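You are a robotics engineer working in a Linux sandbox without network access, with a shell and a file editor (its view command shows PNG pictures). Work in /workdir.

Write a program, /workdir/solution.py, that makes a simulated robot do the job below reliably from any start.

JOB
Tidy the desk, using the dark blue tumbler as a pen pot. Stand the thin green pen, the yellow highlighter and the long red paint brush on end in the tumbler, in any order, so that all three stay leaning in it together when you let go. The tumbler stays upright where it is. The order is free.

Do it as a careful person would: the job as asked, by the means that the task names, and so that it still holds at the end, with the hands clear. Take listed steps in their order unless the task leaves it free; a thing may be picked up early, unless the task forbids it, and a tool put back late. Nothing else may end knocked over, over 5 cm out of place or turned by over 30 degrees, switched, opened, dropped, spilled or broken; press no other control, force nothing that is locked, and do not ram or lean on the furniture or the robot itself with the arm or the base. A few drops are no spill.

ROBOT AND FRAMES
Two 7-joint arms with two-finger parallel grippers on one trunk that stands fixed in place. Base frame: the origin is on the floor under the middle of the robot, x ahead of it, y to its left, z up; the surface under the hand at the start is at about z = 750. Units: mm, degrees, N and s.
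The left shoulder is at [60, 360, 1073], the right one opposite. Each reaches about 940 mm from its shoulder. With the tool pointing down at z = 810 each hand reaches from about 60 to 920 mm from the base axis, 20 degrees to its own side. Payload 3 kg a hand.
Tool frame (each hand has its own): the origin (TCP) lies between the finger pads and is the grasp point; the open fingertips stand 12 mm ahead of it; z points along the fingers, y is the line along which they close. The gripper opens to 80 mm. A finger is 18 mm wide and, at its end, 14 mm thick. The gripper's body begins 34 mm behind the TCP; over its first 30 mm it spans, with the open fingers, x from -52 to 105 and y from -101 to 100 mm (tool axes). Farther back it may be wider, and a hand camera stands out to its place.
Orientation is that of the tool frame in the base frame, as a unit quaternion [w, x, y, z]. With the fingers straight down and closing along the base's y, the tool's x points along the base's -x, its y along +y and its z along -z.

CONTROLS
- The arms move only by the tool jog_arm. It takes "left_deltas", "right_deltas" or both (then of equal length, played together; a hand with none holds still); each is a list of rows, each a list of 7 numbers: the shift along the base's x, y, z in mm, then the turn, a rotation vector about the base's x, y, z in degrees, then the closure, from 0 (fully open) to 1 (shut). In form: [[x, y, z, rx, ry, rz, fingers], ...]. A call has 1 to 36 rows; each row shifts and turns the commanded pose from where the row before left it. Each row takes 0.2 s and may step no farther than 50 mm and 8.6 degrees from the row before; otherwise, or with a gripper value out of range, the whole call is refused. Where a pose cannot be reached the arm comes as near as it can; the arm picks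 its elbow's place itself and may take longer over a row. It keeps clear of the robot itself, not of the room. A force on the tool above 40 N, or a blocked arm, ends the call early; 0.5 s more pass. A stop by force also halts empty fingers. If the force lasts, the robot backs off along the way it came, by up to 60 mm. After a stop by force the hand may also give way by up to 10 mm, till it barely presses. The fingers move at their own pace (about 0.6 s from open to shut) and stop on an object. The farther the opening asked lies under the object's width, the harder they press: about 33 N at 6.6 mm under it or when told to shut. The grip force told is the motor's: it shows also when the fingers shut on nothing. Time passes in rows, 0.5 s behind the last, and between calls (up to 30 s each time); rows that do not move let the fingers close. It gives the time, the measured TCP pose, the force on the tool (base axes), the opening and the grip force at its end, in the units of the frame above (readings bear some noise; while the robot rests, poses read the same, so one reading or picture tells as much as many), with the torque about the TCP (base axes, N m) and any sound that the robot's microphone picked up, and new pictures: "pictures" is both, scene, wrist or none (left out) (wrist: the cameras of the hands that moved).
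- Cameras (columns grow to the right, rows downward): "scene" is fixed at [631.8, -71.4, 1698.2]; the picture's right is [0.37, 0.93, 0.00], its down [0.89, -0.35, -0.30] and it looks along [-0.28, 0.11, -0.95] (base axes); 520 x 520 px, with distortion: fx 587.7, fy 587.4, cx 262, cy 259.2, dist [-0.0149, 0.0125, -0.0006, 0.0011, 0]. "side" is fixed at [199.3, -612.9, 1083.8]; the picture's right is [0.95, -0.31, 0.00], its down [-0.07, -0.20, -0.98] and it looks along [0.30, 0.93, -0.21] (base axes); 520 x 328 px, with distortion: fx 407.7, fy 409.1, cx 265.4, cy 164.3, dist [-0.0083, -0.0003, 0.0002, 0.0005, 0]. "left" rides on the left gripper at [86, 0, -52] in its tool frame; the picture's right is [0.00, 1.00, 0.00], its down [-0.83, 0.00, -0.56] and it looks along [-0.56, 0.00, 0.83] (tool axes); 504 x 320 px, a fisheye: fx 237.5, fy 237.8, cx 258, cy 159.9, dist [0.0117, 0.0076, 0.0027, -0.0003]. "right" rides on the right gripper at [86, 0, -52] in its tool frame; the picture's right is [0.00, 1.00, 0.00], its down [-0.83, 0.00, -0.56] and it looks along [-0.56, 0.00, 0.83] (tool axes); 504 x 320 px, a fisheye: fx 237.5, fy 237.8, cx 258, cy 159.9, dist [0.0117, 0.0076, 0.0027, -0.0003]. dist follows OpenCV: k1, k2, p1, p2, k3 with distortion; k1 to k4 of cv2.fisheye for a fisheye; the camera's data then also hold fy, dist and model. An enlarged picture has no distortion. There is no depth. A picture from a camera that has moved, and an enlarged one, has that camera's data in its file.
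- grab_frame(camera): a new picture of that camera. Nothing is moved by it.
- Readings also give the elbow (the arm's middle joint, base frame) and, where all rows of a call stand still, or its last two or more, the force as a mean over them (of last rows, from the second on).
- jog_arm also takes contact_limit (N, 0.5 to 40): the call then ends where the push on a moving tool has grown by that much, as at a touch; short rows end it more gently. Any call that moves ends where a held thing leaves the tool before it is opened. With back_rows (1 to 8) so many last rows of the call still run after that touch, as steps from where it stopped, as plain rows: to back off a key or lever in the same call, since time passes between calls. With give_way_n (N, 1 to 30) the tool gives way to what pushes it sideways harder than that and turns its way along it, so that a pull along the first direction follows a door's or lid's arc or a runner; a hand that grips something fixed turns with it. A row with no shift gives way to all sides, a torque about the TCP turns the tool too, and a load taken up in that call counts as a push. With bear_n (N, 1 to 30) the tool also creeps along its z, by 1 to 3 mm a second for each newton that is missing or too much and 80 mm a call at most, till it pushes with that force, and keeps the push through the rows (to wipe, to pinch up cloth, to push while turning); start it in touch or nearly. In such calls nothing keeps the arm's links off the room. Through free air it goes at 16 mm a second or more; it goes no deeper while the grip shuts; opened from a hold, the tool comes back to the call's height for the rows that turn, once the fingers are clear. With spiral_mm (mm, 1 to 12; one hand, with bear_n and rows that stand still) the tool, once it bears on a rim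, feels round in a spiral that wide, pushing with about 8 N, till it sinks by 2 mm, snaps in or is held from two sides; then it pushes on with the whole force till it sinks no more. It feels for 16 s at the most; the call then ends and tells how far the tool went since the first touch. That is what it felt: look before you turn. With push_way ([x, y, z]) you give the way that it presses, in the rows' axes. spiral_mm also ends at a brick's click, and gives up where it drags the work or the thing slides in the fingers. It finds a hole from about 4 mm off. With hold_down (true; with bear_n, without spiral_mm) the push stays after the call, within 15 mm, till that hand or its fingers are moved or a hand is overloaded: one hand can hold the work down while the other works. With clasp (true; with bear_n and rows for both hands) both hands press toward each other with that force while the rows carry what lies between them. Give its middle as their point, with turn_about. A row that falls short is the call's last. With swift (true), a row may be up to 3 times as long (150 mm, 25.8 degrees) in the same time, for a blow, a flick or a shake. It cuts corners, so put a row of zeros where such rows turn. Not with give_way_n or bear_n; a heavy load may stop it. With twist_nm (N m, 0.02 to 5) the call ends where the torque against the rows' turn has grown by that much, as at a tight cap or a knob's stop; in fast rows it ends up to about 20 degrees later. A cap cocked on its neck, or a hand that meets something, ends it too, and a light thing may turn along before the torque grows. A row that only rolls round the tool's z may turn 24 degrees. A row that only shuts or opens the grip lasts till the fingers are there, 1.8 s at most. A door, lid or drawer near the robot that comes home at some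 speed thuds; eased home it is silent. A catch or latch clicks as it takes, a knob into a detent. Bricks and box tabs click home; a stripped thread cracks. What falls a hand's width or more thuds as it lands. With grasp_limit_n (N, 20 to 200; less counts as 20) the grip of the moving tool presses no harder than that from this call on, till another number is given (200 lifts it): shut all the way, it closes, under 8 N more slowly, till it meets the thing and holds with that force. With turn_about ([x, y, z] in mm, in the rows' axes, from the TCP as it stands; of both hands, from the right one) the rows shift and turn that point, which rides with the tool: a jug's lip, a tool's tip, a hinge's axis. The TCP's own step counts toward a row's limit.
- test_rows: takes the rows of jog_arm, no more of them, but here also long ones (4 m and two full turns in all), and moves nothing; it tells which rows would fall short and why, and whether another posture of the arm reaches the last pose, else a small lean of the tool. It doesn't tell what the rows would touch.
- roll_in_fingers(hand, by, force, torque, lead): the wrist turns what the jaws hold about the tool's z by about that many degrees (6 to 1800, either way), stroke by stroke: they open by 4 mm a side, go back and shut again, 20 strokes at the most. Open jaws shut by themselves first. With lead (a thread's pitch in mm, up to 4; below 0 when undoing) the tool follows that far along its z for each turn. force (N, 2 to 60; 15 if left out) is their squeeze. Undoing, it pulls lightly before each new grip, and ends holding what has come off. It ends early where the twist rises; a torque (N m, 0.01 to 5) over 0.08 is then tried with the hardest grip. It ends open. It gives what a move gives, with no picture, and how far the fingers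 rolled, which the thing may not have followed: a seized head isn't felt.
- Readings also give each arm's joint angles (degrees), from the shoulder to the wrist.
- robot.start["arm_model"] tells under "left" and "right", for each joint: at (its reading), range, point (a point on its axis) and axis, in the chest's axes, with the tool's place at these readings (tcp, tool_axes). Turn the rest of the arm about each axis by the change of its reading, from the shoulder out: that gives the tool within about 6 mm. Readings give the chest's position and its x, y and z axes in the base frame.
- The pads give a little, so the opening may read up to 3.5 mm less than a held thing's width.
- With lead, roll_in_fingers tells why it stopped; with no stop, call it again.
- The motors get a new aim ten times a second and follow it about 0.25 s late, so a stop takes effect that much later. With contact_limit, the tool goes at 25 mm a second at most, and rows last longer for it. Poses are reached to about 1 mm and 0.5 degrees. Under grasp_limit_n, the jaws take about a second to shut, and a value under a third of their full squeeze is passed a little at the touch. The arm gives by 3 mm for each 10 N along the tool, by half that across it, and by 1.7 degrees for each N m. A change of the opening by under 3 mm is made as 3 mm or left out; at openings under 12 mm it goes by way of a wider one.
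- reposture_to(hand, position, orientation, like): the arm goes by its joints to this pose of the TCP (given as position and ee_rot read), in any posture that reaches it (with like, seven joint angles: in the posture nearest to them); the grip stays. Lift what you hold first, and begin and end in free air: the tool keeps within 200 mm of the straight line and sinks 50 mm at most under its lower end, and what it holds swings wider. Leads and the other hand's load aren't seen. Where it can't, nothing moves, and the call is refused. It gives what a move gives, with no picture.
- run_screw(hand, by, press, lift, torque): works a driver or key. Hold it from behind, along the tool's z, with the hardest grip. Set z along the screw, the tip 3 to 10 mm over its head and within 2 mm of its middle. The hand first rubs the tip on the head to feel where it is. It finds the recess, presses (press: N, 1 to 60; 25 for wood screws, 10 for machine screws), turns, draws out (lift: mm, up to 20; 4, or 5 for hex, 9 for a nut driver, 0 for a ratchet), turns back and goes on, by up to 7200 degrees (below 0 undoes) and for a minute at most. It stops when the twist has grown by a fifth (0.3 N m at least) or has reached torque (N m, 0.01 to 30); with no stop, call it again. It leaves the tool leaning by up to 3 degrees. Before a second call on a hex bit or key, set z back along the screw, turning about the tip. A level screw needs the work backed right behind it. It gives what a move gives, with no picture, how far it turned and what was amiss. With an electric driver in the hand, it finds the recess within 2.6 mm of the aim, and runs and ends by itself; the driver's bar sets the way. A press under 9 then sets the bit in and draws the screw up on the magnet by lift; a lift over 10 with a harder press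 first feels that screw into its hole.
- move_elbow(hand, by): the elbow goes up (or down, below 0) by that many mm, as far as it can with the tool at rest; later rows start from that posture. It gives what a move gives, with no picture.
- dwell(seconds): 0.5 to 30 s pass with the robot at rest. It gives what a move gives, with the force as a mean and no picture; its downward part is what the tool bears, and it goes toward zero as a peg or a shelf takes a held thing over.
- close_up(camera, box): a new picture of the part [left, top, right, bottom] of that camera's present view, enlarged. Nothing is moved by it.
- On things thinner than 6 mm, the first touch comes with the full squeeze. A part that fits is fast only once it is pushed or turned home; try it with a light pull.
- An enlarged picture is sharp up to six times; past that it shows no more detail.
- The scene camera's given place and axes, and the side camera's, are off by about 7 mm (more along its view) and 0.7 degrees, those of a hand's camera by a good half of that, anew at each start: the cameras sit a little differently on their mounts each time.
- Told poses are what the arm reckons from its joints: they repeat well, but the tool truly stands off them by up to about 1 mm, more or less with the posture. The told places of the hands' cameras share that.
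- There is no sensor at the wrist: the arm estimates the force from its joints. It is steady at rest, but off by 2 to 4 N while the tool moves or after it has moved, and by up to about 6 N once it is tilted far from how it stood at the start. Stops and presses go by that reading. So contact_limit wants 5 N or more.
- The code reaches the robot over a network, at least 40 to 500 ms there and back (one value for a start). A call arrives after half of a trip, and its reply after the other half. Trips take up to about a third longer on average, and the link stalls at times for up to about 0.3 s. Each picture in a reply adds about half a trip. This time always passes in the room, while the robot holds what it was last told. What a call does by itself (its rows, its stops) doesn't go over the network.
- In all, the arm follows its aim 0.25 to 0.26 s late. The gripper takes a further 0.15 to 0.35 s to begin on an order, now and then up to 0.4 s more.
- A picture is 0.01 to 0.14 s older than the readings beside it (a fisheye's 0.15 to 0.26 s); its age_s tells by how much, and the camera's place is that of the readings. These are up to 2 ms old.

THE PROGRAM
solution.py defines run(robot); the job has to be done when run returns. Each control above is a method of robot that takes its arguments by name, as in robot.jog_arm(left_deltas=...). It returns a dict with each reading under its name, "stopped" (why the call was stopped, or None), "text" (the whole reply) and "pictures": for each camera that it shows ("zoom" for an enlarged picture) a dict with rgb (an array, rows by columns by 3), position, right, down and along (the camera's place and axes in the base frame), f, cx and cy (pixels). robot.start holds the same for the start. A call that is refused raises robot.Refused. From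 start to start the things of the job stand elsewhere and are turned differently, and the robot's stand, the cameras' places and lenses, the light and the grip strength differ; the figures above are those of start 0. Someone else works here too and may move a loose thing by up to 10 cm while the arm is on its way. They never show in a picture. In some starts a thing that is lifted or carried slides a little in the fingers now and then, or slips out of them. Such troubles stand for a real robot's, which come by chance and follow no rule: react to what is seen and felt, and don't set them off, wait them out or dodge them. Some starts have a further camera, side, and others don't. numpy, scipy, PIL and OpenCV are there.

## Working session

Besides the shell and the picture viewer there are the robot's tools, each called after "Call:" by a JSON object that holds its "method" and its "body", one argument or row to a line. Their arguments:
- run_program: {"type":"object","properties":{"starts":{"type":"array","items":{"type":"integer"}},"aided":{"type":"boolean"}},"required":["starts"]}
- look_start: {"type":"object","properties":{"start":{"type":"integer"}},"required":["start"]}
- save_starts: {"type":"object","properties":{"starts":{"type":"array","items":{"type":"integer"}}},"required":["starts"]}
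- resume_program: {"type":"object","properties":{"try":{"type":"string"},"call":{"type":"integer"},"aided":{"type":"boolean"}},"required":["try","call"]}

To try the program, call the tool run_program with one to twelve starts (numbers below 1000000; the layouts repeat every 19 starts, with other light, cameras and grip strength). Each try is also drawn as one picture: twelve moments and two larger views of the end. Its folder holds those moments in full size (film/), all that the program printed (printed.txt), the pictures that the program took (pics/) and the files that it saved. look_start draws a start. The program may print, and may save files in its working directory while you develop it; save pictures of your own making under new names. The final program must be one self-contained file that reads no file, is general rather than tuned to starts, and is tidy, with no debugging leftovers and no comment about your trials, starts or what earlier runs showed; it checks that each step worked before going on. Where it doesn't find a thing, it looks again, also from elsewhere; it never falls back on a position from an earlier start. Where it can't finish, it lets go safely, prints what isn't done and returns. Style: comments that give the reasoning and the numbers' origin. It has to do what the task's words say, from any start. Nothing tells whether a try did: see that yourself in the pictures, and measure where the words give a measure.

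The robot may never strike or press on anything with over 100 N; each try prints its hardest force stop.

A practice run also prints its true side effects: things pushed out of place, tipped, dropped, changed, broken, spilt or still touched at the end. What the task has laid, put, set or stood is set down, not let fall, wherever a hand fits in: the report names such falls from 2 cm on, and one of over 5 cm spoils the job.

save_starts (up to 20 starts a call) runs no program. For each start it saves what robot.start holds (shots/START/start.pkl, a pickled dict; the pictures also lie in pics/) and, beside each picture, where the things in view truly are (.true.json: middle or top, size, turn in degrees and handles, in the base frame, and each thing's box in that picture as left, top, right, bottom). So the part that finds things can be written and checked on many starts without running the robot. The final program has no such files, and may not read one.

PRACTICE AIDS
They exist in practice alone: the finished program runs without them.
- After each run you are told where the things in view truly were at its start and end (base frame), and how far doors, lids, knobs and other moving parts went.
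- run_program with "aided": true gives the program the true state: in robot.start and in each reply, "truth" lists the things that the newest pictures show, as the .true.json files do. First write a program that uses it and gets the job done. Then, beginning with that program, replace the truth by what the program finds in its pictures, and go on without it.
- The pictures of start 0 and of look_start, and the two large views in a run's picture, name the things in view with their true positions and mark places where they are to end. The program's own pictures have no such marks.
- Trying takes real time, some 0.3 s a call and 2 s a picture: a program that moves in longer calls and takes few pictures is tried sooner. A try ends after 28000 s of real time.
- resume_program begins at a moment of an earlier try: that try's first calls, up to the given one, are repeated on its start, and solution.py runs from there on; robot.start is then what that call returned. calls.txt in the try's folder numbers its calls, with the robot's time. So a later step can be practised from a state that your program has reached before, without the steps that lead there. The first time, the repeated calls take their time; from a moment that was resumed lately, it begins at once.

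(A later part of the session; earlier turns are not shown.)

```bash
cd /workdir; cat dev/p1.py dev/p2.py
```

```text
"""Stand a pen, a highlighter and a paint brush on end in a tumbler.

Each of the three (a "rod" below) is pinched near one end with the hand leaning back along it, so that a
turn of the wrist stands it up with the hand still above it. It is then lowered along a free line into the
tumbler until its foot touches the floor, and let go. One arm works at a time. The other waits at its home
pose, from where its camera watches the tumbler and how the rod sits in the fingers.

Units are mm, degrees and N. A pose is (x, y, z, yaw, roll, pitch): the TCP, and turns about z, x and y of a
hand that points straight down with its camera toward the robot. Yaw is not wrapped, so it also tells which
way round the wrist is wound.
"""
import copy
import functools
import itertools
from collections import Counter, namedtuple

import cv2
import numpy as np
from scipy.optimize import least_squares, minimize
from scipy.spatial.transform import Rotation

# ---------------------------------------------------------------- sizes of the things and of the robot

DESK = 750.0                     # the desk's top, as the robot's description gives it
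WORK_AREA = (230, 800, -330, 400)  # x and y range searched: the end of the desk that both arms reach

# Outlines measured on maps of the desk, from the foot of the microphone boom's post: the mat's end, and the desk's.
MAT = np.array([(-359, 680), (-353, 455), (52, 464), (48, 680)])
DESK_END = np.array([(-415, 680), (-380, 300), (-325, 100), (-305, 45), (-260, 12), (300, 10), (300, 680)])

# The tumbler is a cone, 115 high, 79 across at the rim and 60 at the base; its floor lies 3 above the desk.
RIM, FLOOR = DESK + 115, DESK + 3
RIM_RADIUS, BASE_RADIUS, WALL = 39.5, 30.0, 2.5

# A rod runs from its tail to its head (the highlighter's cap, the pen's point, the brush's bristles).
# `bands` are its stretches of colour, (from, to, tone, weight) measured from the tail, its own paint first.
# `holds` are the ways to hold it, (head down?, distance from the foot to the pinch, cost): the pinch has to
# stay about at the rim, 112 over the floor, and leave some length beyond it. The pen goes in point down
# and the brush bristles up.
Kind = namedtuple("Kind", "name length radius bands holds")
HIGHLIGHTER = Kind("highlighter", 122, 8.5, ((7, 122, "yellow", 1), (0, 7, "white", 0.3)), ((True, 110, 0), (False, 110, 0)))
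PEN = Kind("pen", 142, 5.0, ((10, 92, "green", 1), (92, 125, "dark", 0.3)), ((True, 122, 0), (True, 114, 10)))
BRUSH = Kind("paint brush", 183, 6.0, ((0, 140, "red", 1), (160, 183, "yellow", 0.3)), ((False, 130, 0), (False, 150, 8)))
KINDS = (HIGHLIGHTER, PEN, BRUSH)  # shortest first: the fingers then stay above what is already in the tumbler

UP = np.array([0.0, 0.0, 1.0])
HAND_DOWN = np.diag([-1.0, 1.0, -1.0])
FULL_OPENING = 80.0
OVERHEAD = 1010.0  # a TCP this high clears the tallest thing, the brush in the tumbler, by 60
TOUCH = 7.0  # N; the force reading drifts by up to 4 while the arm moves

# Home: high beside the work area, short of the microphone boom, the camera looking across the desk.
HOME = {"left": np.array([415.0, 385, 1085, -66, 0, -10]), "right": np.array([415.0, -280, 1085, 66, 0, -10])}


class Trouble(Exception):
    """A step did not work, but may on another try; the message says what was seen or felt."""


class GivenUp(Exception):
    """There is no safe way to go on."""


# ---------------------------------------------------------------- geometry

def unit(v):
    return v / np.linalg.norm(v, axis=-1, keepdims=True)


def shortfall(value, enough):
    return np.maximum(enough - value, 0)


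def bearing(vector):
    return np.degrees(np.arctan2(vector[1], vector[0]))


def wound_near(yaw, near):
    return yaw + 360 * round((near - yaw) / 360)


def grid(*values):
    """All combinations of the values, one in each row."""
    return np.array(list(itertools.product(*values)), float)


def ring(radius, count):
    angle = np.linspace(0, 2 * np.pi, count, endpoint=False)
    return radius * np.c_[np.cos(angle), np.sin(angle)]


def at_height(xy, z):
    xy = np.asarray(xy, float)
    return np.concatenate([xy, np.broadcast_to(z, xy.shape[:-1])[..., None]], axis=-1)


def level_way(degrees):
    return at_height(np.stack([np.cos(np.radians(degrees)), np.sin(np.radians(degrees))], axis=-1), 0)


def tool_axes(pose):
    return Rotation.from_euler("ZXY", np.asarray(pose)[..., 3:], degrees=True).as_matrix() @ HAND_DOWN


def from_tool(poses, points):
    """Where points of the tool frame lie at each of the poses: an array of poses by points by 3."""
    poses = np.atleast_2d(poses)
    return poses[:, None, :3] + np.einsum("nab,mb->nma", tool_axes(poses), points)


def shifted(pose, shift):
    moved = np.array(pose, float)
    moved[..., :3] += shift
    return moved


def steps(waypoints, mm=28.0, degrees=6.0):
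    """The poses after the first waypoint, in steps well within a row's limits (50 mm, 8.6 degrees)."""
    poses = []
    for a, b in zip(waypoints, waypoints[1:]):
        turn = np.hypot(np.abs(b - a)[3:5].sum(), b[5] - a[5])
        count = int(np.ceil(max(np.linalg.norm(b[:3] - a[:3]) / mm, turn / degrees, 1)))
        poses.extend(np.linspace(a, b, count + 1)[1:])
    return np.array(poses)


def segment_distance(points, a, b):
    along = b - a
    share = np.clip((points - a) @ along / max(along @ along, 1e-9), 0, 1)
    return np.linalg.norm(points - a - share[..., None] * along, axis=-1)


def balls_at(centres, radius):
    """Rows of (x, y, z, radius): everything that moves is modelled as such balls."""
    centres = np.asarray(centres, float)
    return np.concatenate([centres, np.full(centres.shape[:-1] + (1,), float(radius))], axis=-1)


def hand_balls(opening):
    """The hand in its tool frame, as measured in pictures; fine at the fingers, which enter the tumbler."""
    gap = opening / 2
    pads = balls_at(grid((-6.5, 6.5), (gap + 3, gap + 11.5), (9, 1.5, -6)), 3)
    flare = balls_at([(x, gap + y, z) for x in (-5.5, 5.5) for y, z in ((13, -14), (18, -22), (21, -30))], 5)
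    finger = np.vstack([pads, flare])
    return np.vstack([
        finger, finger * (1, -1, 1, 1),
        balls_at(grid((-13, 13), np.linspace(-93, 93, 14), (-43,)), 9),      # the body's front edges
        balls_at(grid((0,), np.linspace(-80, 80, 7), (-62, -94)), 25),       # the body
        balls_at(grid((-44,), (-9, 9), (-56, -67, -78)), 9),                 # the block on its back
        balls_at([(95, 0, -68)], 23),                                        # the camera
        balls_at([(72, 0, -78), (55, 0, -86), (38, 0, -92)], 11),            # its stalk
        balls_at([(0, 0, -135)], 50),                                        # the last link
        balls_at([(45, 45, -130), (45, -45, -130), (62, 62, -130), (62, -62, -130)], 28),  # its handle, either side
    ])


class Rod(namedtuple("Rod", "kind foot top head_down")):
    """A rod's axis. `foot` is the end that goes down into the tumbler: the head if `head_down`, else the tail."""

    @classmethod
    def lying_at(cls, kind, xy, degrees, head_down):
        middle, half = at_height(xy, DESK + kind.radius), kind.length / 2 * level_way(degrees)
        return cls(kind, middle - half, middle + half, head_down)

    @property
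    def middle(self):
        return (self.foot + self.top) / 2

    @property
    def way(self):
        return unit(self.top - self.foot)

    @property
    def level_pitch(self):
        """Of a rod in the tool frame: the pitch of the hand at which it lies level."""
        return np.degrees(np.arctan2(-self.way[2], -self.way[0]))

    def in_tool(self, pose):
        foot, top = (np.array([self.foot, self.top]) - pose[:3]) @ tool_axes(pose)
        return self._replace(foot=foot, top=top)

    def in_room(self, pose):
        foot, top = from_tool(pose, np.array([self.foot, self.top]))[0]
        return self._replace(foot=foot, top=top)

    def with_foot(self, head_down):
        return self if head_down == self.head_down else Rod(self.kind, self.top, self.foot, head_down)

    def moved(self, shift):
        return self._replace(foot=self.foot + shift, top=self.top + shift)

    def apart(self, other):
        """How far the ends of two sightings of the rod lie apart."""
        other = other.with_foot(self.head_down)
        return max(np.linalg.norm(self.foot - other.foot), np.linalg.norm(self.top - other.top))

    def balls(self):
        inset = self.kind.radius * self.way
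        return balls_at(np.linspace(self.foot + inset, self.top - inset, 16), self.kind.radius)

    def capsule(self):
        inset = self.kind.radius * self.way
        return self.foot + inset, self.top - inset / 2, self.kind.radius


class World:
    """What a moving arm has to keep clear of, as last seen."""

    def __init__(self):
        self.tumbler = None   # (x, y) of its axis
        self.lying = {}       # kind: Rod on the desk
        self.standing = {}    # kind: Rod in the tumbler
        self.lay_at = {kind: [] for kind in KINDS}  # the places from which each rod has had to be shifted
        self.post = None      # (x, y) of the microphone boom's post
        self.fixtures = []    # capsules (end, end, radius) round the boom and its neighbours
        self.clutter = []     # capsules round other things on the desk

    def gap(self, balls, without=None, hollow=False):
        """Least distance from each set of balls (..., n, 4) to the things; the desk's top is not counted."""
        rods = [rod.capsule() for rod in (*self.lying.values(), *self.standing.values()) if rod.kind is not without]
        gap = capsule_gap(balls, self.fixtures + self.clutter + rods)
        if self.tumbler is None:
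            return gap
        section = np.stack([np.linalg.norm(balls[..., :2] - self.tumbler, axis=-1), balls[..., 2]], axis=-1)
        rim = np.array([RIM_RADIUS - WALL / 2, RIM - WALL / 2])
        shell = segment_distance(section, np.array([BASE_RADIUS - WALL / 2, DESK]), rim) - WALL / 2
        if not hollow:
            shell = np.where(section[..., 0] < rim[0], section[..., 1] - RIM, shell)
        return np.minimum(gap, (shell - balls[..., 3]).min(axis=-1))


def capsule_gap(balls, capsules, far=60.0):
    """Least distance from each set of balls to the capsules (end, end, radius); those `far` from all are skipped."""
    centres = balls[..., :3]
    margin = balls[..., 3].max() + far
    low, high = centres.reshape(-1, 3).min(axis=0) - margin, centres.reshape(-1, 3).max(axis=0) + margin
    distance = np.full(centres.shape[:-1], margin)
    for a, b, radius in capsules:
        if (np.minimum(a, b) - radius < high).all() and (np.maximum(a, b) + radius > low).all():
            distance = np.minimum(distance, segment_distance(centres, a, b) - radius)
    return (distance - balls[..., 3]).min(axis=-1)


def fixtures_round(post):
    """Capsules round the microphone boom and the furniture by it, from the found foot of its post."""
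    parts = (
        ((0, 0, 0), (0, 25, 505), 32),           # the post
        ((0, 25, 505), (0, 556, 490), 40),       # the boom, across the desk
        ((0, 580, 480), (0, 740, 370), 95),      # the microphone in its mount
        ((0, 5, -8), (0, 5, -8), 72),            # the sock knotted round the post
        ((-75, 25, 28), (-95, -25, 5), 22),      # its end, over the desk's edge
        ((238, 261, 0), (238, 261, 260), 148),   # the speaker
        ((-215, 628, 5), (-155, 628, 5), 42),    # the mouse
        ((330, 450, 250), (330, 1100, 250), 150),  # the monitor
        ((190, -290, 0), (190, -290, 330), 240),   # the cat tree beside the desk
    )
    origin = at_height(post, DESK)
    return [(origin + a, origin + b, radius) for a, b, radius in parts]


# ---------------------------------------------------------------- an arm

class Arm:
    """One arm: its readings, a model of its joints, and its moves."""

    def __init__(self, robot, side):
        self.robot, self.side = robot, side
        model = robot.start["arm_model"][side]
        chest, origin = np.array(robot.start["chest axes"], float).T, np.array(robot.start["chest position"], float)
        self.zero, self.limits = np.radians(model["at"]), np.radians(model["range"])
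        self.points = np.array(model["point"]) @ chest.T + origin
        self.axes = unit(np.array(model["axis"]) @ chest.T)
        self.tcp, self.tool = chest @ model["tcp"] + origin, chest @ np.array(model["tool_axes"]).T
        self.cross = np.array([np.cross(np.eye(3), axis) for axis in self.axes])
        self.pose = np.zeros(6)
        self.closure = 0.0
        self.home_joints = None
        self.read(robot.start)

    def read(self, reply):
        w, x, y, z = reply[f"{self.side}_ee_rot"]
        turn = Rotation.from_quat([x, y, z, w]) * Rotation.from_matrix(HAND_DOWN)
        yaw, roll, pitch = turn.as_euler("ZXY", degrees=True)
        self.pose = np.array([*reply[f"{self.side}_position"], wound_near(yaw, self.pose[3]), roll, pitch])
        self.joints = np.radians(reply[f"{self.side}_joint angles"])
        self.opening = reply[f"{self.side}_opening"]

    def posed(self, pose, joints):
        """A stand-in for planning ahead: this arm as it will stand."""
        arm = copy.copy(self)
        arm.pose, arm.joints = pose, joints
        return arm

    def wound_up(self):
        """At home: by how many degrees the joints are off their usual angles, beyond the 20 that do no harm."""
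        return max(np.degrees(np.abs(self.joints - self.home_joints).max()) - 20, 0)

    def chain(self, joints):
        """Each joint's point and axis, the TCP and the tool's axes at these joint angles."""
        change = (joints - self.zero)[:, None, None]
        turns = np.eye(3) + np.sin(change) * self.cross + (1 - np.cos(change)) * self.cross @ self.cross
        turn, shift, points, axes = np.eye(3), np.zeros(3), [], []
        for point, axis, own in zip(self.points, self.axes, turns):
            points.append(turn @ point + shift)
            axes.append(turn @ axis)
            turn = turn @ own
            shift = points[-1] - turn @ point
        return np.array(points), np.array(axes), turn @ self.tcp + shift, turn @ self.tool

    def follow(self, poses):
        """The joint angles along the poses, or None if the arm would fall short or whip through a dead point.

        jog_arm moves the joints as little as it can and leaves it to the others when one is at its end, so
        least-norm steps foretell its postures to a few degrees."""
        def least_norm(jacobian, error):
            return jacobian.T @ np.linalg.solve(jacobian @ jacobian.T + 1e-6 * np.eye(6), error)

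        joints, track = self.joints, []
        for pose, wanted in zip(poses, tool_axes(poses)):
            before = joints
            for _ in range(2):
                points, axes, tcp, tool = self.chain(joints)
                error = np.r_[(pose[:3] - tcp) / 1000, cv2.Rodrigues(wanted @ tool.T)[0][:, 0]]
                jacobian = np.c_[np.cross(axes, tcp - points) / 1000, axes].T
                step = least_norm(jacobian, error)
                allowed = np.clip(step, *(self.limits.T - joints))
                free = allowed == step
                if not free.all():
                    step = allowed * ~free + least_norm(jacobian * free, error - jacobian @ (allowed * ~free))
                joints = joints + step
            room = np.where(joints < before, joints - self.limits[:, 0], self.limits[:, 1] - joints)
            near_end = room < np.radians(3)
            # The others can stand in for one joint that rolls, but hardly for one that bends (every second one).
            if near_end.sum() > 1 or near_end[1::2].any() or np.abs(joints - before).max() > np.radians(20):
                return None
            track.append(joints)
        return np.array(track)

    def link_balls(self, joints):
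        """Forearm and wrist. The elbow stays near the shoulder, where there is nothing to hit."""
        points, axes, tcp, tool = self.chain(joints)
        wrist, across = points[4], axes[5]
        back = axes[4] * np.sign(axes[4] @ (points[3] - wrist))
        forearm = [(*(wrist + b * back + side * across), r) for b, side, r in (
            (330, 0, 70), (230, 0, 80), (150, 60, 62), (150, -60, 62), (70, 75, 58), (70, -75, 58), (0, 75, 60),
            (0, -75, 60), (0, 0, 65))]
        head = [(*(tcp + z * tool[:, 2] + side * across), 56) for z, side in ((-245, 0), (-200, 25), (-200, -25))]
        return np.array(forearm + head)

    def column(self):
        """A capsule round the arm's base and shoulder."""
        return at_height(self.points[0, :2], DESK), self.points[0], 115

    def capsules(self):
        """The whole arm as it stands, as an obstacle for the other one."""
        points, _, tcp, tool = self.chain(self.joints)
        body = tcp - 65 * tool[:, 2]
        return [self.column(), (points[0], points[3], 100), (points[3], points[4], 130),
                (tcp - 110 * tool[:, 2], tcp - 230 * tool[:, 2], 95),
                (body - 65 * tool[:, 1], body + 65 * tool[:, 1], 80), (body, body + 95 * tool[:, 0], 30)]

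    def rows(self, poses):
        path = np.vstack([self.pose, poses])
        axes = tool_axes(path)
        turns = Rotation.from_matrix(axes[1:] @ axes[:-1].transpose(0, 2, 1)).as_rotvec(degrees=True)
        return np.c_[np.diff(path[:, :3], axis=0), turns, np.full(len(poses), self.closure)].tolist()

    def jog(self, poses, **options):
        """Run through the poses; gives the reason if the move was stopped."""
        for first in range(0, len(poses), 36):
            part = poses[first:first + 36]
            reply = self.robot.jog_arm(**{f"{self.side}_deltas": self.rows(part)}, **options)
            self.pose[3] = (self.pose[3] + part[-1, 3]) / 2 if reply["stopped"] else part[-1, 3]
            self.read(reply)
            if reply["stopped"]:
                return reply["stopped"]
        return None

    def move(self, *waypoints, **pace):
        """Go through the waypoints in free air and make sure of having arrived."""
        stopped = self.jog(steps([self.pose, *waypoints], **pace))
        if stopped:
            raise Trouble(stopped)
        miss = np.abs(self.pose - waypoints[-1])
        if miss[:3].max() > 5 or miss[3:].max() > 3:
            raise Trouble(f"the {self.side} hand fell short of its aim")

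    def feel(self, goal, mm):
        """Go slowly toward `goal` in rows of `mm`; tells whether a touch ended the move."""
        stopped = self.jog(steps([self.pose, goal], mm=mm), contact_limit=TOUCH)
        if stopped and self.closure == 1 and "left the tool" in stopped:
            raise Trouble(stopped)
        return bool(stopped)

    def set_down(self, goal, way):
        """Go down against `way` till a touch, expected at `goal`, and ease off; the last bit is felt in short rows."""
        touched = self.feel(shifted(goal, 9 * way), 5) or self.feel(shifted(goal, -5 * way), 0.8)
        if touched:
            self.move(shifted(self.pose, way))

    def raise_elbow(self):
        """With the elbow at its highest the arm is in one and the same posture, however it came to this pose."""
        self.read(self.robot.move_elbow(hand=self.side, by=300))

    def set_jaws(self, opening):
        self.closure = 1 - opening / FULL_OPENING
        self.jog(self.pose[None])


# ---------------------------------------------------------------- pictures

class View:
    """A picture and its camera. `mount` corrects the told camera: a shift (mm) and a turn (degrees) in its own axes."""

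    def __init__(self, camera, picture, mount=np.zeros(6)):
        self.camera, self.picture = camera, picture
        self.rgb = picture["rgb"]
        self.correct(mount)
        self.focal = np.array([picture["f"], picture.get("fy", picture["f"])])
        self.fisheye = picture.get("model") == "fisheye"
        self.centre = np.array([picture["cx"], picture["cy"]]) - 0.5 * self.fisheye  # told from the first pixel's corner
        self.hidden = np.zeros(self.rgb.shape[:2], np.uint8)

    def correct(self, mount):
        self.mount = mount
        told = Rotation.from_matrix(np.array([self.picture[axis] for axis in ("right", "down", "along")], float).T)
        self.origin = self.picture["position"] + told.apply(mount[:3])
        self.axes = (told * Rotation.from_rotvec(mount[3:], degrees=True)).as_matrix()

    def hide(self, balls):
        """Mark what these balls (a hand, the tumbler) cover, so that it counts neither for nor against a thing."""
        balls = balls[unit(balls[:, :3] - self.origin) @ self.axes[:, 2] > 0.2]
        across = unit(np.cross(balls[:, :3] - self.origin, self.axes[:, 2] + 1e-3))
        centres = self.pixels(balls[:, :3])
        radii = np.linalg.norm(self.pixels(balls[:, :3] + across * balls[:, 3:]) - centres, axis=-1)
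        covered = np.zeros_like(self.hidden)
        for centre, radius in zip(centres, radii):
            cv2.circle(covered, tuple(int(c) for c in centre), int(radius), 1, -1)
        self.hidden = self.hidden | cv2.morphologyEx(covered, cv2.MORPH_CLOSE, np.ones((15, 15), np.uint8))

    def of_desk(self, world):
        """A copy for seeking things on the desk. It hides the tumbler's contents, and the mat's hem: that is green too."""
        view = View(self.camera, self.picture, self.mount)
        view.hidden = self.hidden
        walls = [at_height(world.tumbler + ring(radius - 6, 20), z) for radius, z in
                 np.linspace((BASE_RADIUS, DESK + 6), (RIM_RADIUS, RIM + 6), 12)]
        view.hide(balls_at(np.vstack([*walls, at_height(world.tumbler + grid(*[(-20, 0, 20)] * 2), RIM)]), 6))
        hem = np.vstack([np.linspace(a, b, 80) for a, b in zip(MAT, MAT[1:])])
        view.hide(balls_at(at_height(world.post + hem, DESK + 2), 7))
        return view

    def tones(self):
        """How much each pixel looks like each colour, from about 0 (the desk's wood) to 1.

        Ratios of the channels don't change with the exposure. As logarithms of (red/green, blue/green), wood is
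        (0.15, -0.1), the highlighter (0.15, -0.75), the pen (-0.35, -0.4), the brush (0.7, -0.05) and the tumbler
        (-0.2, 0.35); against the light all are paler."""
        red, green, blue = np.log(self.rgb.astype(np.float32) + 8).transpose(2, 0, 1)
        u, v = red - green, blue - green
        tones = {"yellow": (-v - 0.15 + np.minimum(u, 0)) / 0.55,
                 "green": (0.03 - np.maximum(u, v)) / 0.3,
                 "red": (u - 0.1 + np.minimum(v, 0)) / 0.45,
                 "blue": (v - u + 0.25) / 0.6,
                 "white": (blue - 3.6) / 1.5 - 2 * np.abs(u - v),
                 "dark": (5.2 - (red + green + blue) / 3) / 1.3}
        return {name: np.where(self.hidden, np.nan, np.clip(tone, 0, 1.4)) for name, tone in tones.items()}

    def pixels(self, points):
        local = (points - self.origin) @ self.axes
        off_axis = np.hypot(local[..., 0], local[..., 1]) + 1e-9
        angle = np.arctan2(off_axis, local[..., 2])
        if self.fisheye:
            radius = angle * np.polyval([*self.picture["dist"][::-1], 1], angle ** 2)
        else:  # only enlarged pictures, which have no distortion
            radius = np.tan(np.minimum(angle, 1.5))
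        return local[..., :2] * (radius / off_axis)[..., None] * self.focal + self.centre

    def sample(self, image, points):
        """The image's values where the points show; NaN outside the picture."""
        where = self.pixels(points).astype(np.float32)
        values = cv2.remap(image, where.reshape(len(where), -1, 2), None, cv2.INTER_LINEAR, borderValue=(np.nan,) * 4)
        return values.reshape(where.shape[:-1] + image.shape[2:])

    def tone(self, name, points):
        return self.sample(self.tones[name], points)

    def on_level(self, seen_as, told_view, z):
        """Where the sight lines that `told_view` takes to these points truly meet the height z."""
        rays = (seen_as - told_view.origin) @ told_view.axes @ self.axes.T
        return self.origin + rays * ((z - self.origin[2]) / rays[:, 2])[:, None]


def desk_points(z, step=1.0):
    x0, x1, y0, y1 = WORK_AREA
    return at_height(np.stack(np.meshgrid(np.arange(x0, x1, step), np.arange(y0, y1, step), indexing="ij"), axis=-1), z)


def desk_grain(view):
    """The wood's grain as a map of the desk (1 mm a pixel), and where that map is usable."""
    points = desk_points(DESK)
    rgb = view.sample(view.rgb.astype(np.float32), points)
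    red, blue = rgb[..., 0], rgb[..., 2]
    steep = unit(view.origin - points)[..., 2] > 0.45
    wood = steep & (red > 30) & (red < 250) & (red > blue) & (red < 2 * blue)
    light = np.log(np.nan_to_num(rgb.mean(axis=-1), nan=100) + 10)
    return cv2.GaussianBlur(light, (0, 0), 1.2) - cv2.GaussianBlur(light, (0, 0), 6), wood


def grain_matches(first, second, reach):
    """Pairs of desk points at which two grain maps show the same patch of wood."""
    (grain_a, wood_a), (grain_b, wood_b) = first, second
    half, pairs = 20, []
    usable = cv2.blur((wood_a & wood_b).astype(np.float32), (2 * half + 9,) * 2) > 0.97
    edge = half + reach
    for i, j in itertools.product(range(edge, usable.shape[0] - edge, 25), range(edge, usable.shape[1] - edge, 25)):
        if not usable[i, j]:
            continue
        fit = cv2.matchTemplate(grain_b[i - edge:i + edge + 1, j - edge:j + edge + 1],
                                grain_a[i - half:i + half + 1, j - half:j + half + 1], cv2.TM_CCOEFF_NORMED)
        u, v = np.unravel_index(fit.argmax(), fit.shape)
        if fit[u, v] > 0.65 and 0 < u < 2 * reach and 0 < v < 2 * reach:
            fine = [(line[0] - line[2]) / (2 * (line[0] - 2 * line[1] + line[2]) - 1e-9)  # the top of a parabola
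                    for line in (fit[u - 1:u + 2, v], fit[u, v - 1:v + 2])]
            pairs.append(((i, j), (i + u - reach + fine[0], j + v - reach + fine[1])))
    return at_height(np.reshape(pairs, (-1, 2, 2)) + (WORK_AREA[0], WORK_AREA[2]), DESK)


def calibrate(views):
    """The hand cameras' mount errors (some 4 mm and 0.4 degrees), from the wood grain seen from several sides."""
    prior = np.tile([4, 4, 4, 0.5, 0.5, 0.5], 2)
    errors = np.zeros(12)

    def corrected(values):
        return [View(v.camera, v.picture, values[:6] if v.camera == "left" else values[6:]) for v in views]

    for reach in (18, 5):
        used = corrected(errors)
        grains = [desk_grain(view) for view in used]
        matches = [(a, b, grain_matches(grains[a], grains[b], reach)) for a, b in itertools.combinations(range(len(used)), 2)]

        def misfit(values):
            now = corrected(values)
            apart = [now[a].on_level(pairs[:, 0], used[a], DESK) - now[b].on_level(pairs[:, 1], used[b], DESK)
                     for a, b, pairs in matches]
            return np.r_[np.vstack(apart)[:, :2].ravel(), values / prior]

        errors = least_squares(misfit, errors, loss="soft_l1").x
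        errors = least_squares(misfit, errors, loss="cauchy", f_scale=0.7).x
    return {"left": errors[:6], "right": errors[6:]}
```

```bash
cd /workdir; sed -n 1,143p dev/p2.py | tail -n 5 >/dev/null; cat dev/p2b.py
```

```text
# ---------------------------------------------------------------- finding things
#
# Each thing is found by laying its known shape over the pictures at many places and scoring the contrast
# between the shape's inside and what lies just outside it.

FAINT = 0.2  # a contrast between a rod's against the light (0.4 and up) and that of wood grain (under 0.1)


def known_mean(values, axis):
    """The mean of the values that are not NaN; 0 where there are none."""
    return np.nansum(values, axis=axis) / np.maximum(np.isfinite(values).sum(axis=axis), 1)


def climb(score, start, step):
    """Search round `start` in ever finer steps: the best parameters and their score."""
    offsets = grid(*[(0, -1, 1, -2, 2)] * len(start)) * step
    for scale in (1, 1 / 2, 1 / 4, 1 / 8):
        trials = start + offsets * scale
        scores = score(trials)
        start = trials[scores.argmax()]
    return start, scores.max()


def band_contrast(view, tone, points, ways, radius):
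    """At points on the axes of rods (rods by points by 3): by how much the rod's tone passes that on its two sides."""
    across = unit(np.cross(ways[:, None], points - view.origin))
    near, far = 1.25 * radius + 1, 1.25 * radius + 4
    offsets = np.array([-far, -near, -0.7 * radius, 0, 0.7 * radius, near, far])
    values = view.tone(tone, points[:, :, None] + offsets[:, None] * across[:, :, None])
    sides = values[..., :2].mean(axis=-1), values[..., 5:].mean(axis=-1)
    return values[..., 2:5].mean(axis=-1) - (np.fmax(*sides) + known_mean(np.stack(sides), 0)) / 2


def apparent_end(view, kind, tails, ways, along):
    """Where on its axis a band's end shows: seen at a slant, the rod's thickness shifts or lengthens a band."""
    cosine = np.sum(unit(tails + along * ways - view.origin) * ways, axis=1)
    shift = 0.8 * kind.radius * cosine / np.sqrt(np.maximum(1 - cosine ** 2, 0.1))  # 0.8: the mean over its width
    return along + (-np.abs(shift) if along == 0 else np.abs(shift) if along == kind.length else shift)[:, None]


def rod_score(views, kind, tails, ways):
    """How well rods with these tails and directions fit the views: each clear sight adds about 0.8.

    A stretch that is in view and lacks its colour counts against a place, one that is hidden does not count. So a
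    single end in view is enough to tell how far along its own line the rod lies."""
    total = 0
    for view, band in itertools.product(views, kind.bands):
        begin, end, tone, weight = band
        count = max((end - begin) // 3, 3)
        first, last = (apparent_end(view, kind, tails, ways, along) for along in (begin, end))
        along = first + (last - first) * (np.arange(count) + 0.5) / count
        if band is kind.bands[0]:  # the paint has to stop at its ends
            along = np.hstack([along, first - np.arange(1.5, 15, 3), last + np.arange(1.5, 15, 3)])
        contrast = np.minimum(band_contrast(view, tone, tails[:, None] + along[..., None] * ways[:, None], ways, kind.radius), 1)
        gain = np.nansum(contrast[:, :count] - FAINT, axis=1) - np.fmax(contrast[:, count:], 0).sum(axis=1)
        total = total + weight * gain / count
    return total


def runs_on(views, kind, tail, way):
    """How strongly the paint goes on well past either of its ends: the mat's green hem is like the pen but for that."""
    begin, end, tone, _ = kind.bands[0]
    beyond = np.arange(12, 45, 3)
    points = tail + np.array([begin - beyond, end + beyond])[..., None] * way
    contrast = [np.fmax(band_contrast(view, tone, points, np.array([way, way]), kind.radius), 0) for view in views]
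    return np.median(contrast, axis=-1).sum(axis=0).max()


def lying_candidates(views, kind, count=4):
    """Middles and directions of the likeliest bars of the rod's paint on a map of the desk (2 mm a pixel)."""
    begin, end, tone, _ = kind.bands[0]
    half, beside = (end - begin) / 2, 2 * kind.radius + 5
    points = desk_points(DESK + kind.radius, 2.0)
    seen = known_mean(np.array([view.tone(tone, points) for view in views]), 0).astype(np.float32)
    x, y = np.mgrid[-110:111:2, -110:111:2]
    angles, responses = np.arange(0, 180, 7.5), []
    for way in level_way(angles):
        along, across = x * way[0] + y * way[1], y * way[0] - x * way[1]
        patches = [(np.abs(along - ahead) < length) & (np.abs(across - aside) < 4) for ahead, aside, length in (
            (0, 0, half), (0, -beside, half), (0, beside, half), (-half - 25, 0, 12), (half + 25, 0, 12))]
        bar, *around = (cv2.filter2D(seen, -1, np.float32(patch / patch.sum())) for patch in patches)
        responses.append(bar - np.max(around, axis=0))
    responses = np.array(responses)
    for _ in range(count):
        k, i, j = np.unravel_index(responses.argmax(), responses.shape)
        yield points[i, j], angles[k]
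        responses[:, max(i - 20, 0):i + 21, max(j - 20, 0):j + 21] = 0


def find_lying(views, kind):
    """The best fit of the rod lying on the desk, and its score."""
    paint_middle = sum(kind.bands[0][:2]) / 2
    fits = []
    for (centre, angle), flip in itertools.product(lying_candidates(views, kind), (0, 180)):
        def place(trials):
            ways = level_way(angle + flip + trials[:, 2])
            return centre + (trials[:, :1] - paint_middle) * ways + trials[:, 1:2] * np.cross(UP, ways), ways

        values, score = climb(lambda trials: rod_score(views, kind, *place(trials)), np.zeros(3), (8, 2, 2))
        (tail,), (way,) = place(values[None])
        fits.append((Rod(kind, tail, tail + kind.length * way, False), score - runs_on(views, kind, tail, way)))
    return max(fits, key=lambda fit: fit[1])


def find_held(views, pose, held):
    """The rod in the hand at `pose`, and its score. It is taken to sit as `held` unless the views speak against that.

    The pads keep it in the tool's x-z plane, in which it can slide along itself, creep across and pivot."""
    kind = held.kind
    reach = -held.foot @ held.way
    pinch, tilt = held.foot + reach * held.way, np.arctan2(held.way[2], held.way[0])

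    def place(trials):
        angle = tilt + np.radians(trials[:, 2])
        ways = np.c_[np.cos(angle), 0 * angle, np.sin(angle)]
        feet = pinch + (trials[:, :1] - reach) * ways + trials[:, 1:2] * np.cross((0, 1, 0), ways)
        return feet, feet + kind.length * ways

    def score(trials):
        feet, tops = (from_tool(pose, ends)[0] for ends in place(trials))
        tails, heads = (tops, feet) if held.head_down else (feet, tops)
        return rod_score(views, kind, tails, unit(heads - tails)) - np.abs(trials) @ (0.004, 0.01, 0.008)

    trials = grid(np.arange(-36, 37, 6), (-4, 0, 4), np.arange(-60, 61, 2.5))
    values, most = climb(score, trials[score(trials).argmax()], (3, 1.5, 1.2))
    (foot,), (top,) = place(values[None])
    return Rod(kind, foot, top, held.head_down), most


def tumbler_score(views, centres, offset):
    """The contrast in blue across the tumbler's outline, `offset` mm to either side, for each place of its axis."""
    flare = (RIM_RADIUS - BASE_RADIUS) / (RIM - DESK)
    share = np.linspace(0.06, 0.94, 8)
    total = 0
    for view in views:
        toward = view.origin[:2] - centres
        # The sides show where the sight lines graze the cone; between them, the base's near arc and the rim's far one.
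        graze = np.arccos(np.clip((BASE_RADIUS + flare * (view.origin[2] - DESK)) / np.linalg.norm(toward, axis=1), -1, 1))[:, None]
        angle = np.arctan2(toward[:, 1], toward[:, 0])[:, None] + np.hstack(
            [graze * (2 * share - 1), np.pi + (np.pi - graze) * (2 * share - 1), graze + 0 * share, -graze + 0 * share])
        height = np.r_[0 * share, 1 + 0 * share, share, share][:, None] * (RIM - DESK)
        outward = level_way(np.degrees(angle))
        points = at_height(centres, DESK)[:, None] + outward * (BASE_RADIUS - 1 + flare * height) + height * UP
        tangents = np.where(np.arange(32)[:, None] < 16, np.cross(UP, outward), UP + flare * outward)
        normals = unit(np.cross(tangents, points - view.origin))
        normals *= np.sign(np.sum(normals * (points - at_height(centres, (RIM + DESK) / 2)[:, None]), axis=-1, keepdims=True))
        contrast = 0
        for tone, weight in (("blue", 0.7), ("dark", 0.3)):
            contrast = contrast + weight * (view.tone(tone, points - offset * normals) - view.tone(tone, points + offset * normals))
        total = total + np.nan_to_num(contrast).mean(axis=1)
    return total / len(views)


def find_tumbler(views, near=None):
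    """The best place for the upright tumbler's axis, anywhere or within someone's 10 cm of `near`, and its score."""
    trials = desk_points(0, 7.0)[..., :2].reshape(-1, 2)
    if near is not None:
        trials = trials[np.linalg.norm(trials - near, axis=1) < 125]
    scores = tumbler_score(views, trials, 6)
    start, _ = climb(lambda centres: tumbler_score(views, centres, 3.5), trials[scores.argmax()], (3, 3))
    centre, _ = climb(lambda centres: tumbler_score(views, centres, 2), start, (1, 1))
    return centre, tumbler_score(views, centre[None], 4)[0]


def find_post(views):
    """The foot of the microphone boom's post, which tells where the desk stands, and its score.

    The post is dark, with a white sock knotted round it 28 mm over the desk. The tumbler may hide that, so the
    three edges of the black mat's end count as well."""
    hem = np.vstack([np.linspace(a, b, 10)[1:-1] for a, b in zip(MAT, MAT[1:])])
    inward = np.repeat([(1, 0), (0, 1), (-1, 0)], 8, axis=0)

    def score(centres, offset):
        axis = at_height(centres, DESK + 28)[:, None]
        sock, post = axis + at_height(ring(45, 16), 0), axis + np.outer(np.arange(0, 200, 20), (0, 0.05, 1))
        on, off = (at_height(centres[:, None] + hem + side * offset * inward, DESK + 2) for side in (1, -1))
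        return np.mean([np.nan_to_num(view.tone("dark", on) - view.tone("dark", off)).mean(axis=1)
                        + 0.3 * np.nan_to_num(view.tone("white", sock) - 0.4).mean(axis=1)
                        + 0.3 * np.nan_to_num(view.tone("dark", post) - 0.7).mean(axis=1) for view in views], axis=0)

    trials = desk_points(0, 8.0)[..., :2].reshape(-1, 2)
    return climb(lambda centres: score(centres, 4), trials[score(trials, 9).argmax()], (4, 4))


def find_standing(views, kind, tumbler, before=None):
    """The rod standing in the tumbler, and about how many mm of it the views show between them.

    Only its upper part shows, which tells little of where its foot is. That is drawn to where it was `before`,
    since a rod that is let go keeps its foot about in place and falls against the rim."""
    def place(trials):
        feet = at_height(tumbler + trials[:, :2], FLOOR)
        return feet, unit(at_height(tumbler + trials[:, 2:], RIM) - feet)

    def score(trials, head_down):
        feet, ways = place(trials)
        total = 0
        for view, band in itertools.product(views, kind.bands):
            begin, end, tone, weight = band
            inside = np.arange(begin + 1, end, 2.5)
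            along = np.r_[inside, begin - np.array([1, 3.5, 6]), end + np.array([1, 3.5, 6])]
            height = kind.length - along if head_down else along
            own, height = (np.arange(len(along)) < len(inside))[height > 50], height[height > 50]
            if not own.any():
                continue
            points = feet[:, None] + height[:, None] * ways[:, None]
            sight = view.origin - points
            at_rim = points[..., :2] + sight[..., :2] * ((RIM - points[..., 2]) / sight[..., 2])[..., None]
            shows = (points[..., 2] > RIM) | (np.linalg.norm(at_rim - tumbler, axis=-1) < RIM_RADIUS - 4)
            contrast = band_contrast(view, tone, points, ways, kind.radius)
            gain = np.where(own, contrast - 0.15, -np.maximum(contrast, 0) * (band is kind.bands[0]))
            total = total + 2.5 * min(2 * weight, 1) * np.nansum(gain * shows, axis=1)
        outside = (shortfall(BASE_RADIUS - WALL / 2 - kind.radius, np.linalg.norm(trials[:, :2], axis=1))
                   + shortfall(RIM_RADIUS - kind.radius, np.linalg.norm(trials[:, 2:], axis=1)))
        off_rim = shortfall(np.linalg.norm(trials[:, 2:], axis=1), RIM_RADIUS - WALL - kind.radius)
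        drawn = np.linalg.norm(feet - before.foot, axis=1) if before else 0
        return total - 3 * outside - 0.4 * off_rim - 0.7 * drawn

    bottoms = np.vstack([before.foot[:2] - tumbler if before else ring(0, 1), ring(17, 8)])
    mouths = np.vstack([ring(radius, int(1.5 * radius) + 1) for radius in range(0, 33, 4)])
    trials = np.array([(*bottom, *mouth) for bottom in bottoms for mouth in mouths])
    fits = []
    for head_down in (before.head_down,) if before else (False, True):
        values, most = climb(lambda t: score(t, head_down), trials[score(trials, head_down).argmax()], (4, 4, 1.5, 1.5))
        (foot,), (way,) = place(values[None])
        fits.append((Rod(kind, foot, foot + kind.length * way, head_down), most))
    return max(fits, key=lambda fit: fit[1])


def find_clutter(views):
    """Capsules over the wallet, 14 high: whatever is red and much too broad for the brush."""
    points = desk_points(DESK + 7, 2.0)
    red = np.any([view.tone("red", points) > 0.35 for view in views], axis=0).astype(np.uint8)
    red = cv2.morphologyEx(red, cv2.MORPH_OPEN, cv2.getStructuringElement(cv2.MORPH_ELLIPSE, (21, 21)))
    capsules = []
    for outline in cv2.findContours(red, cv2.RETR_EXTERNAL, cv2.CHAIN_APPROX_SIMPLE)[0]:
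        a, b, c, d = at_height(2 * cv2.boxPoints(cv2.minAreaRect(outline))[:, ::-1] + points[0, 0, :2], DESK + 7)
        capsules += [(a + share * (d - a), b + share * (c - b), 8) for share in np.linspace(0, 1, 8)]
    return capsules
```

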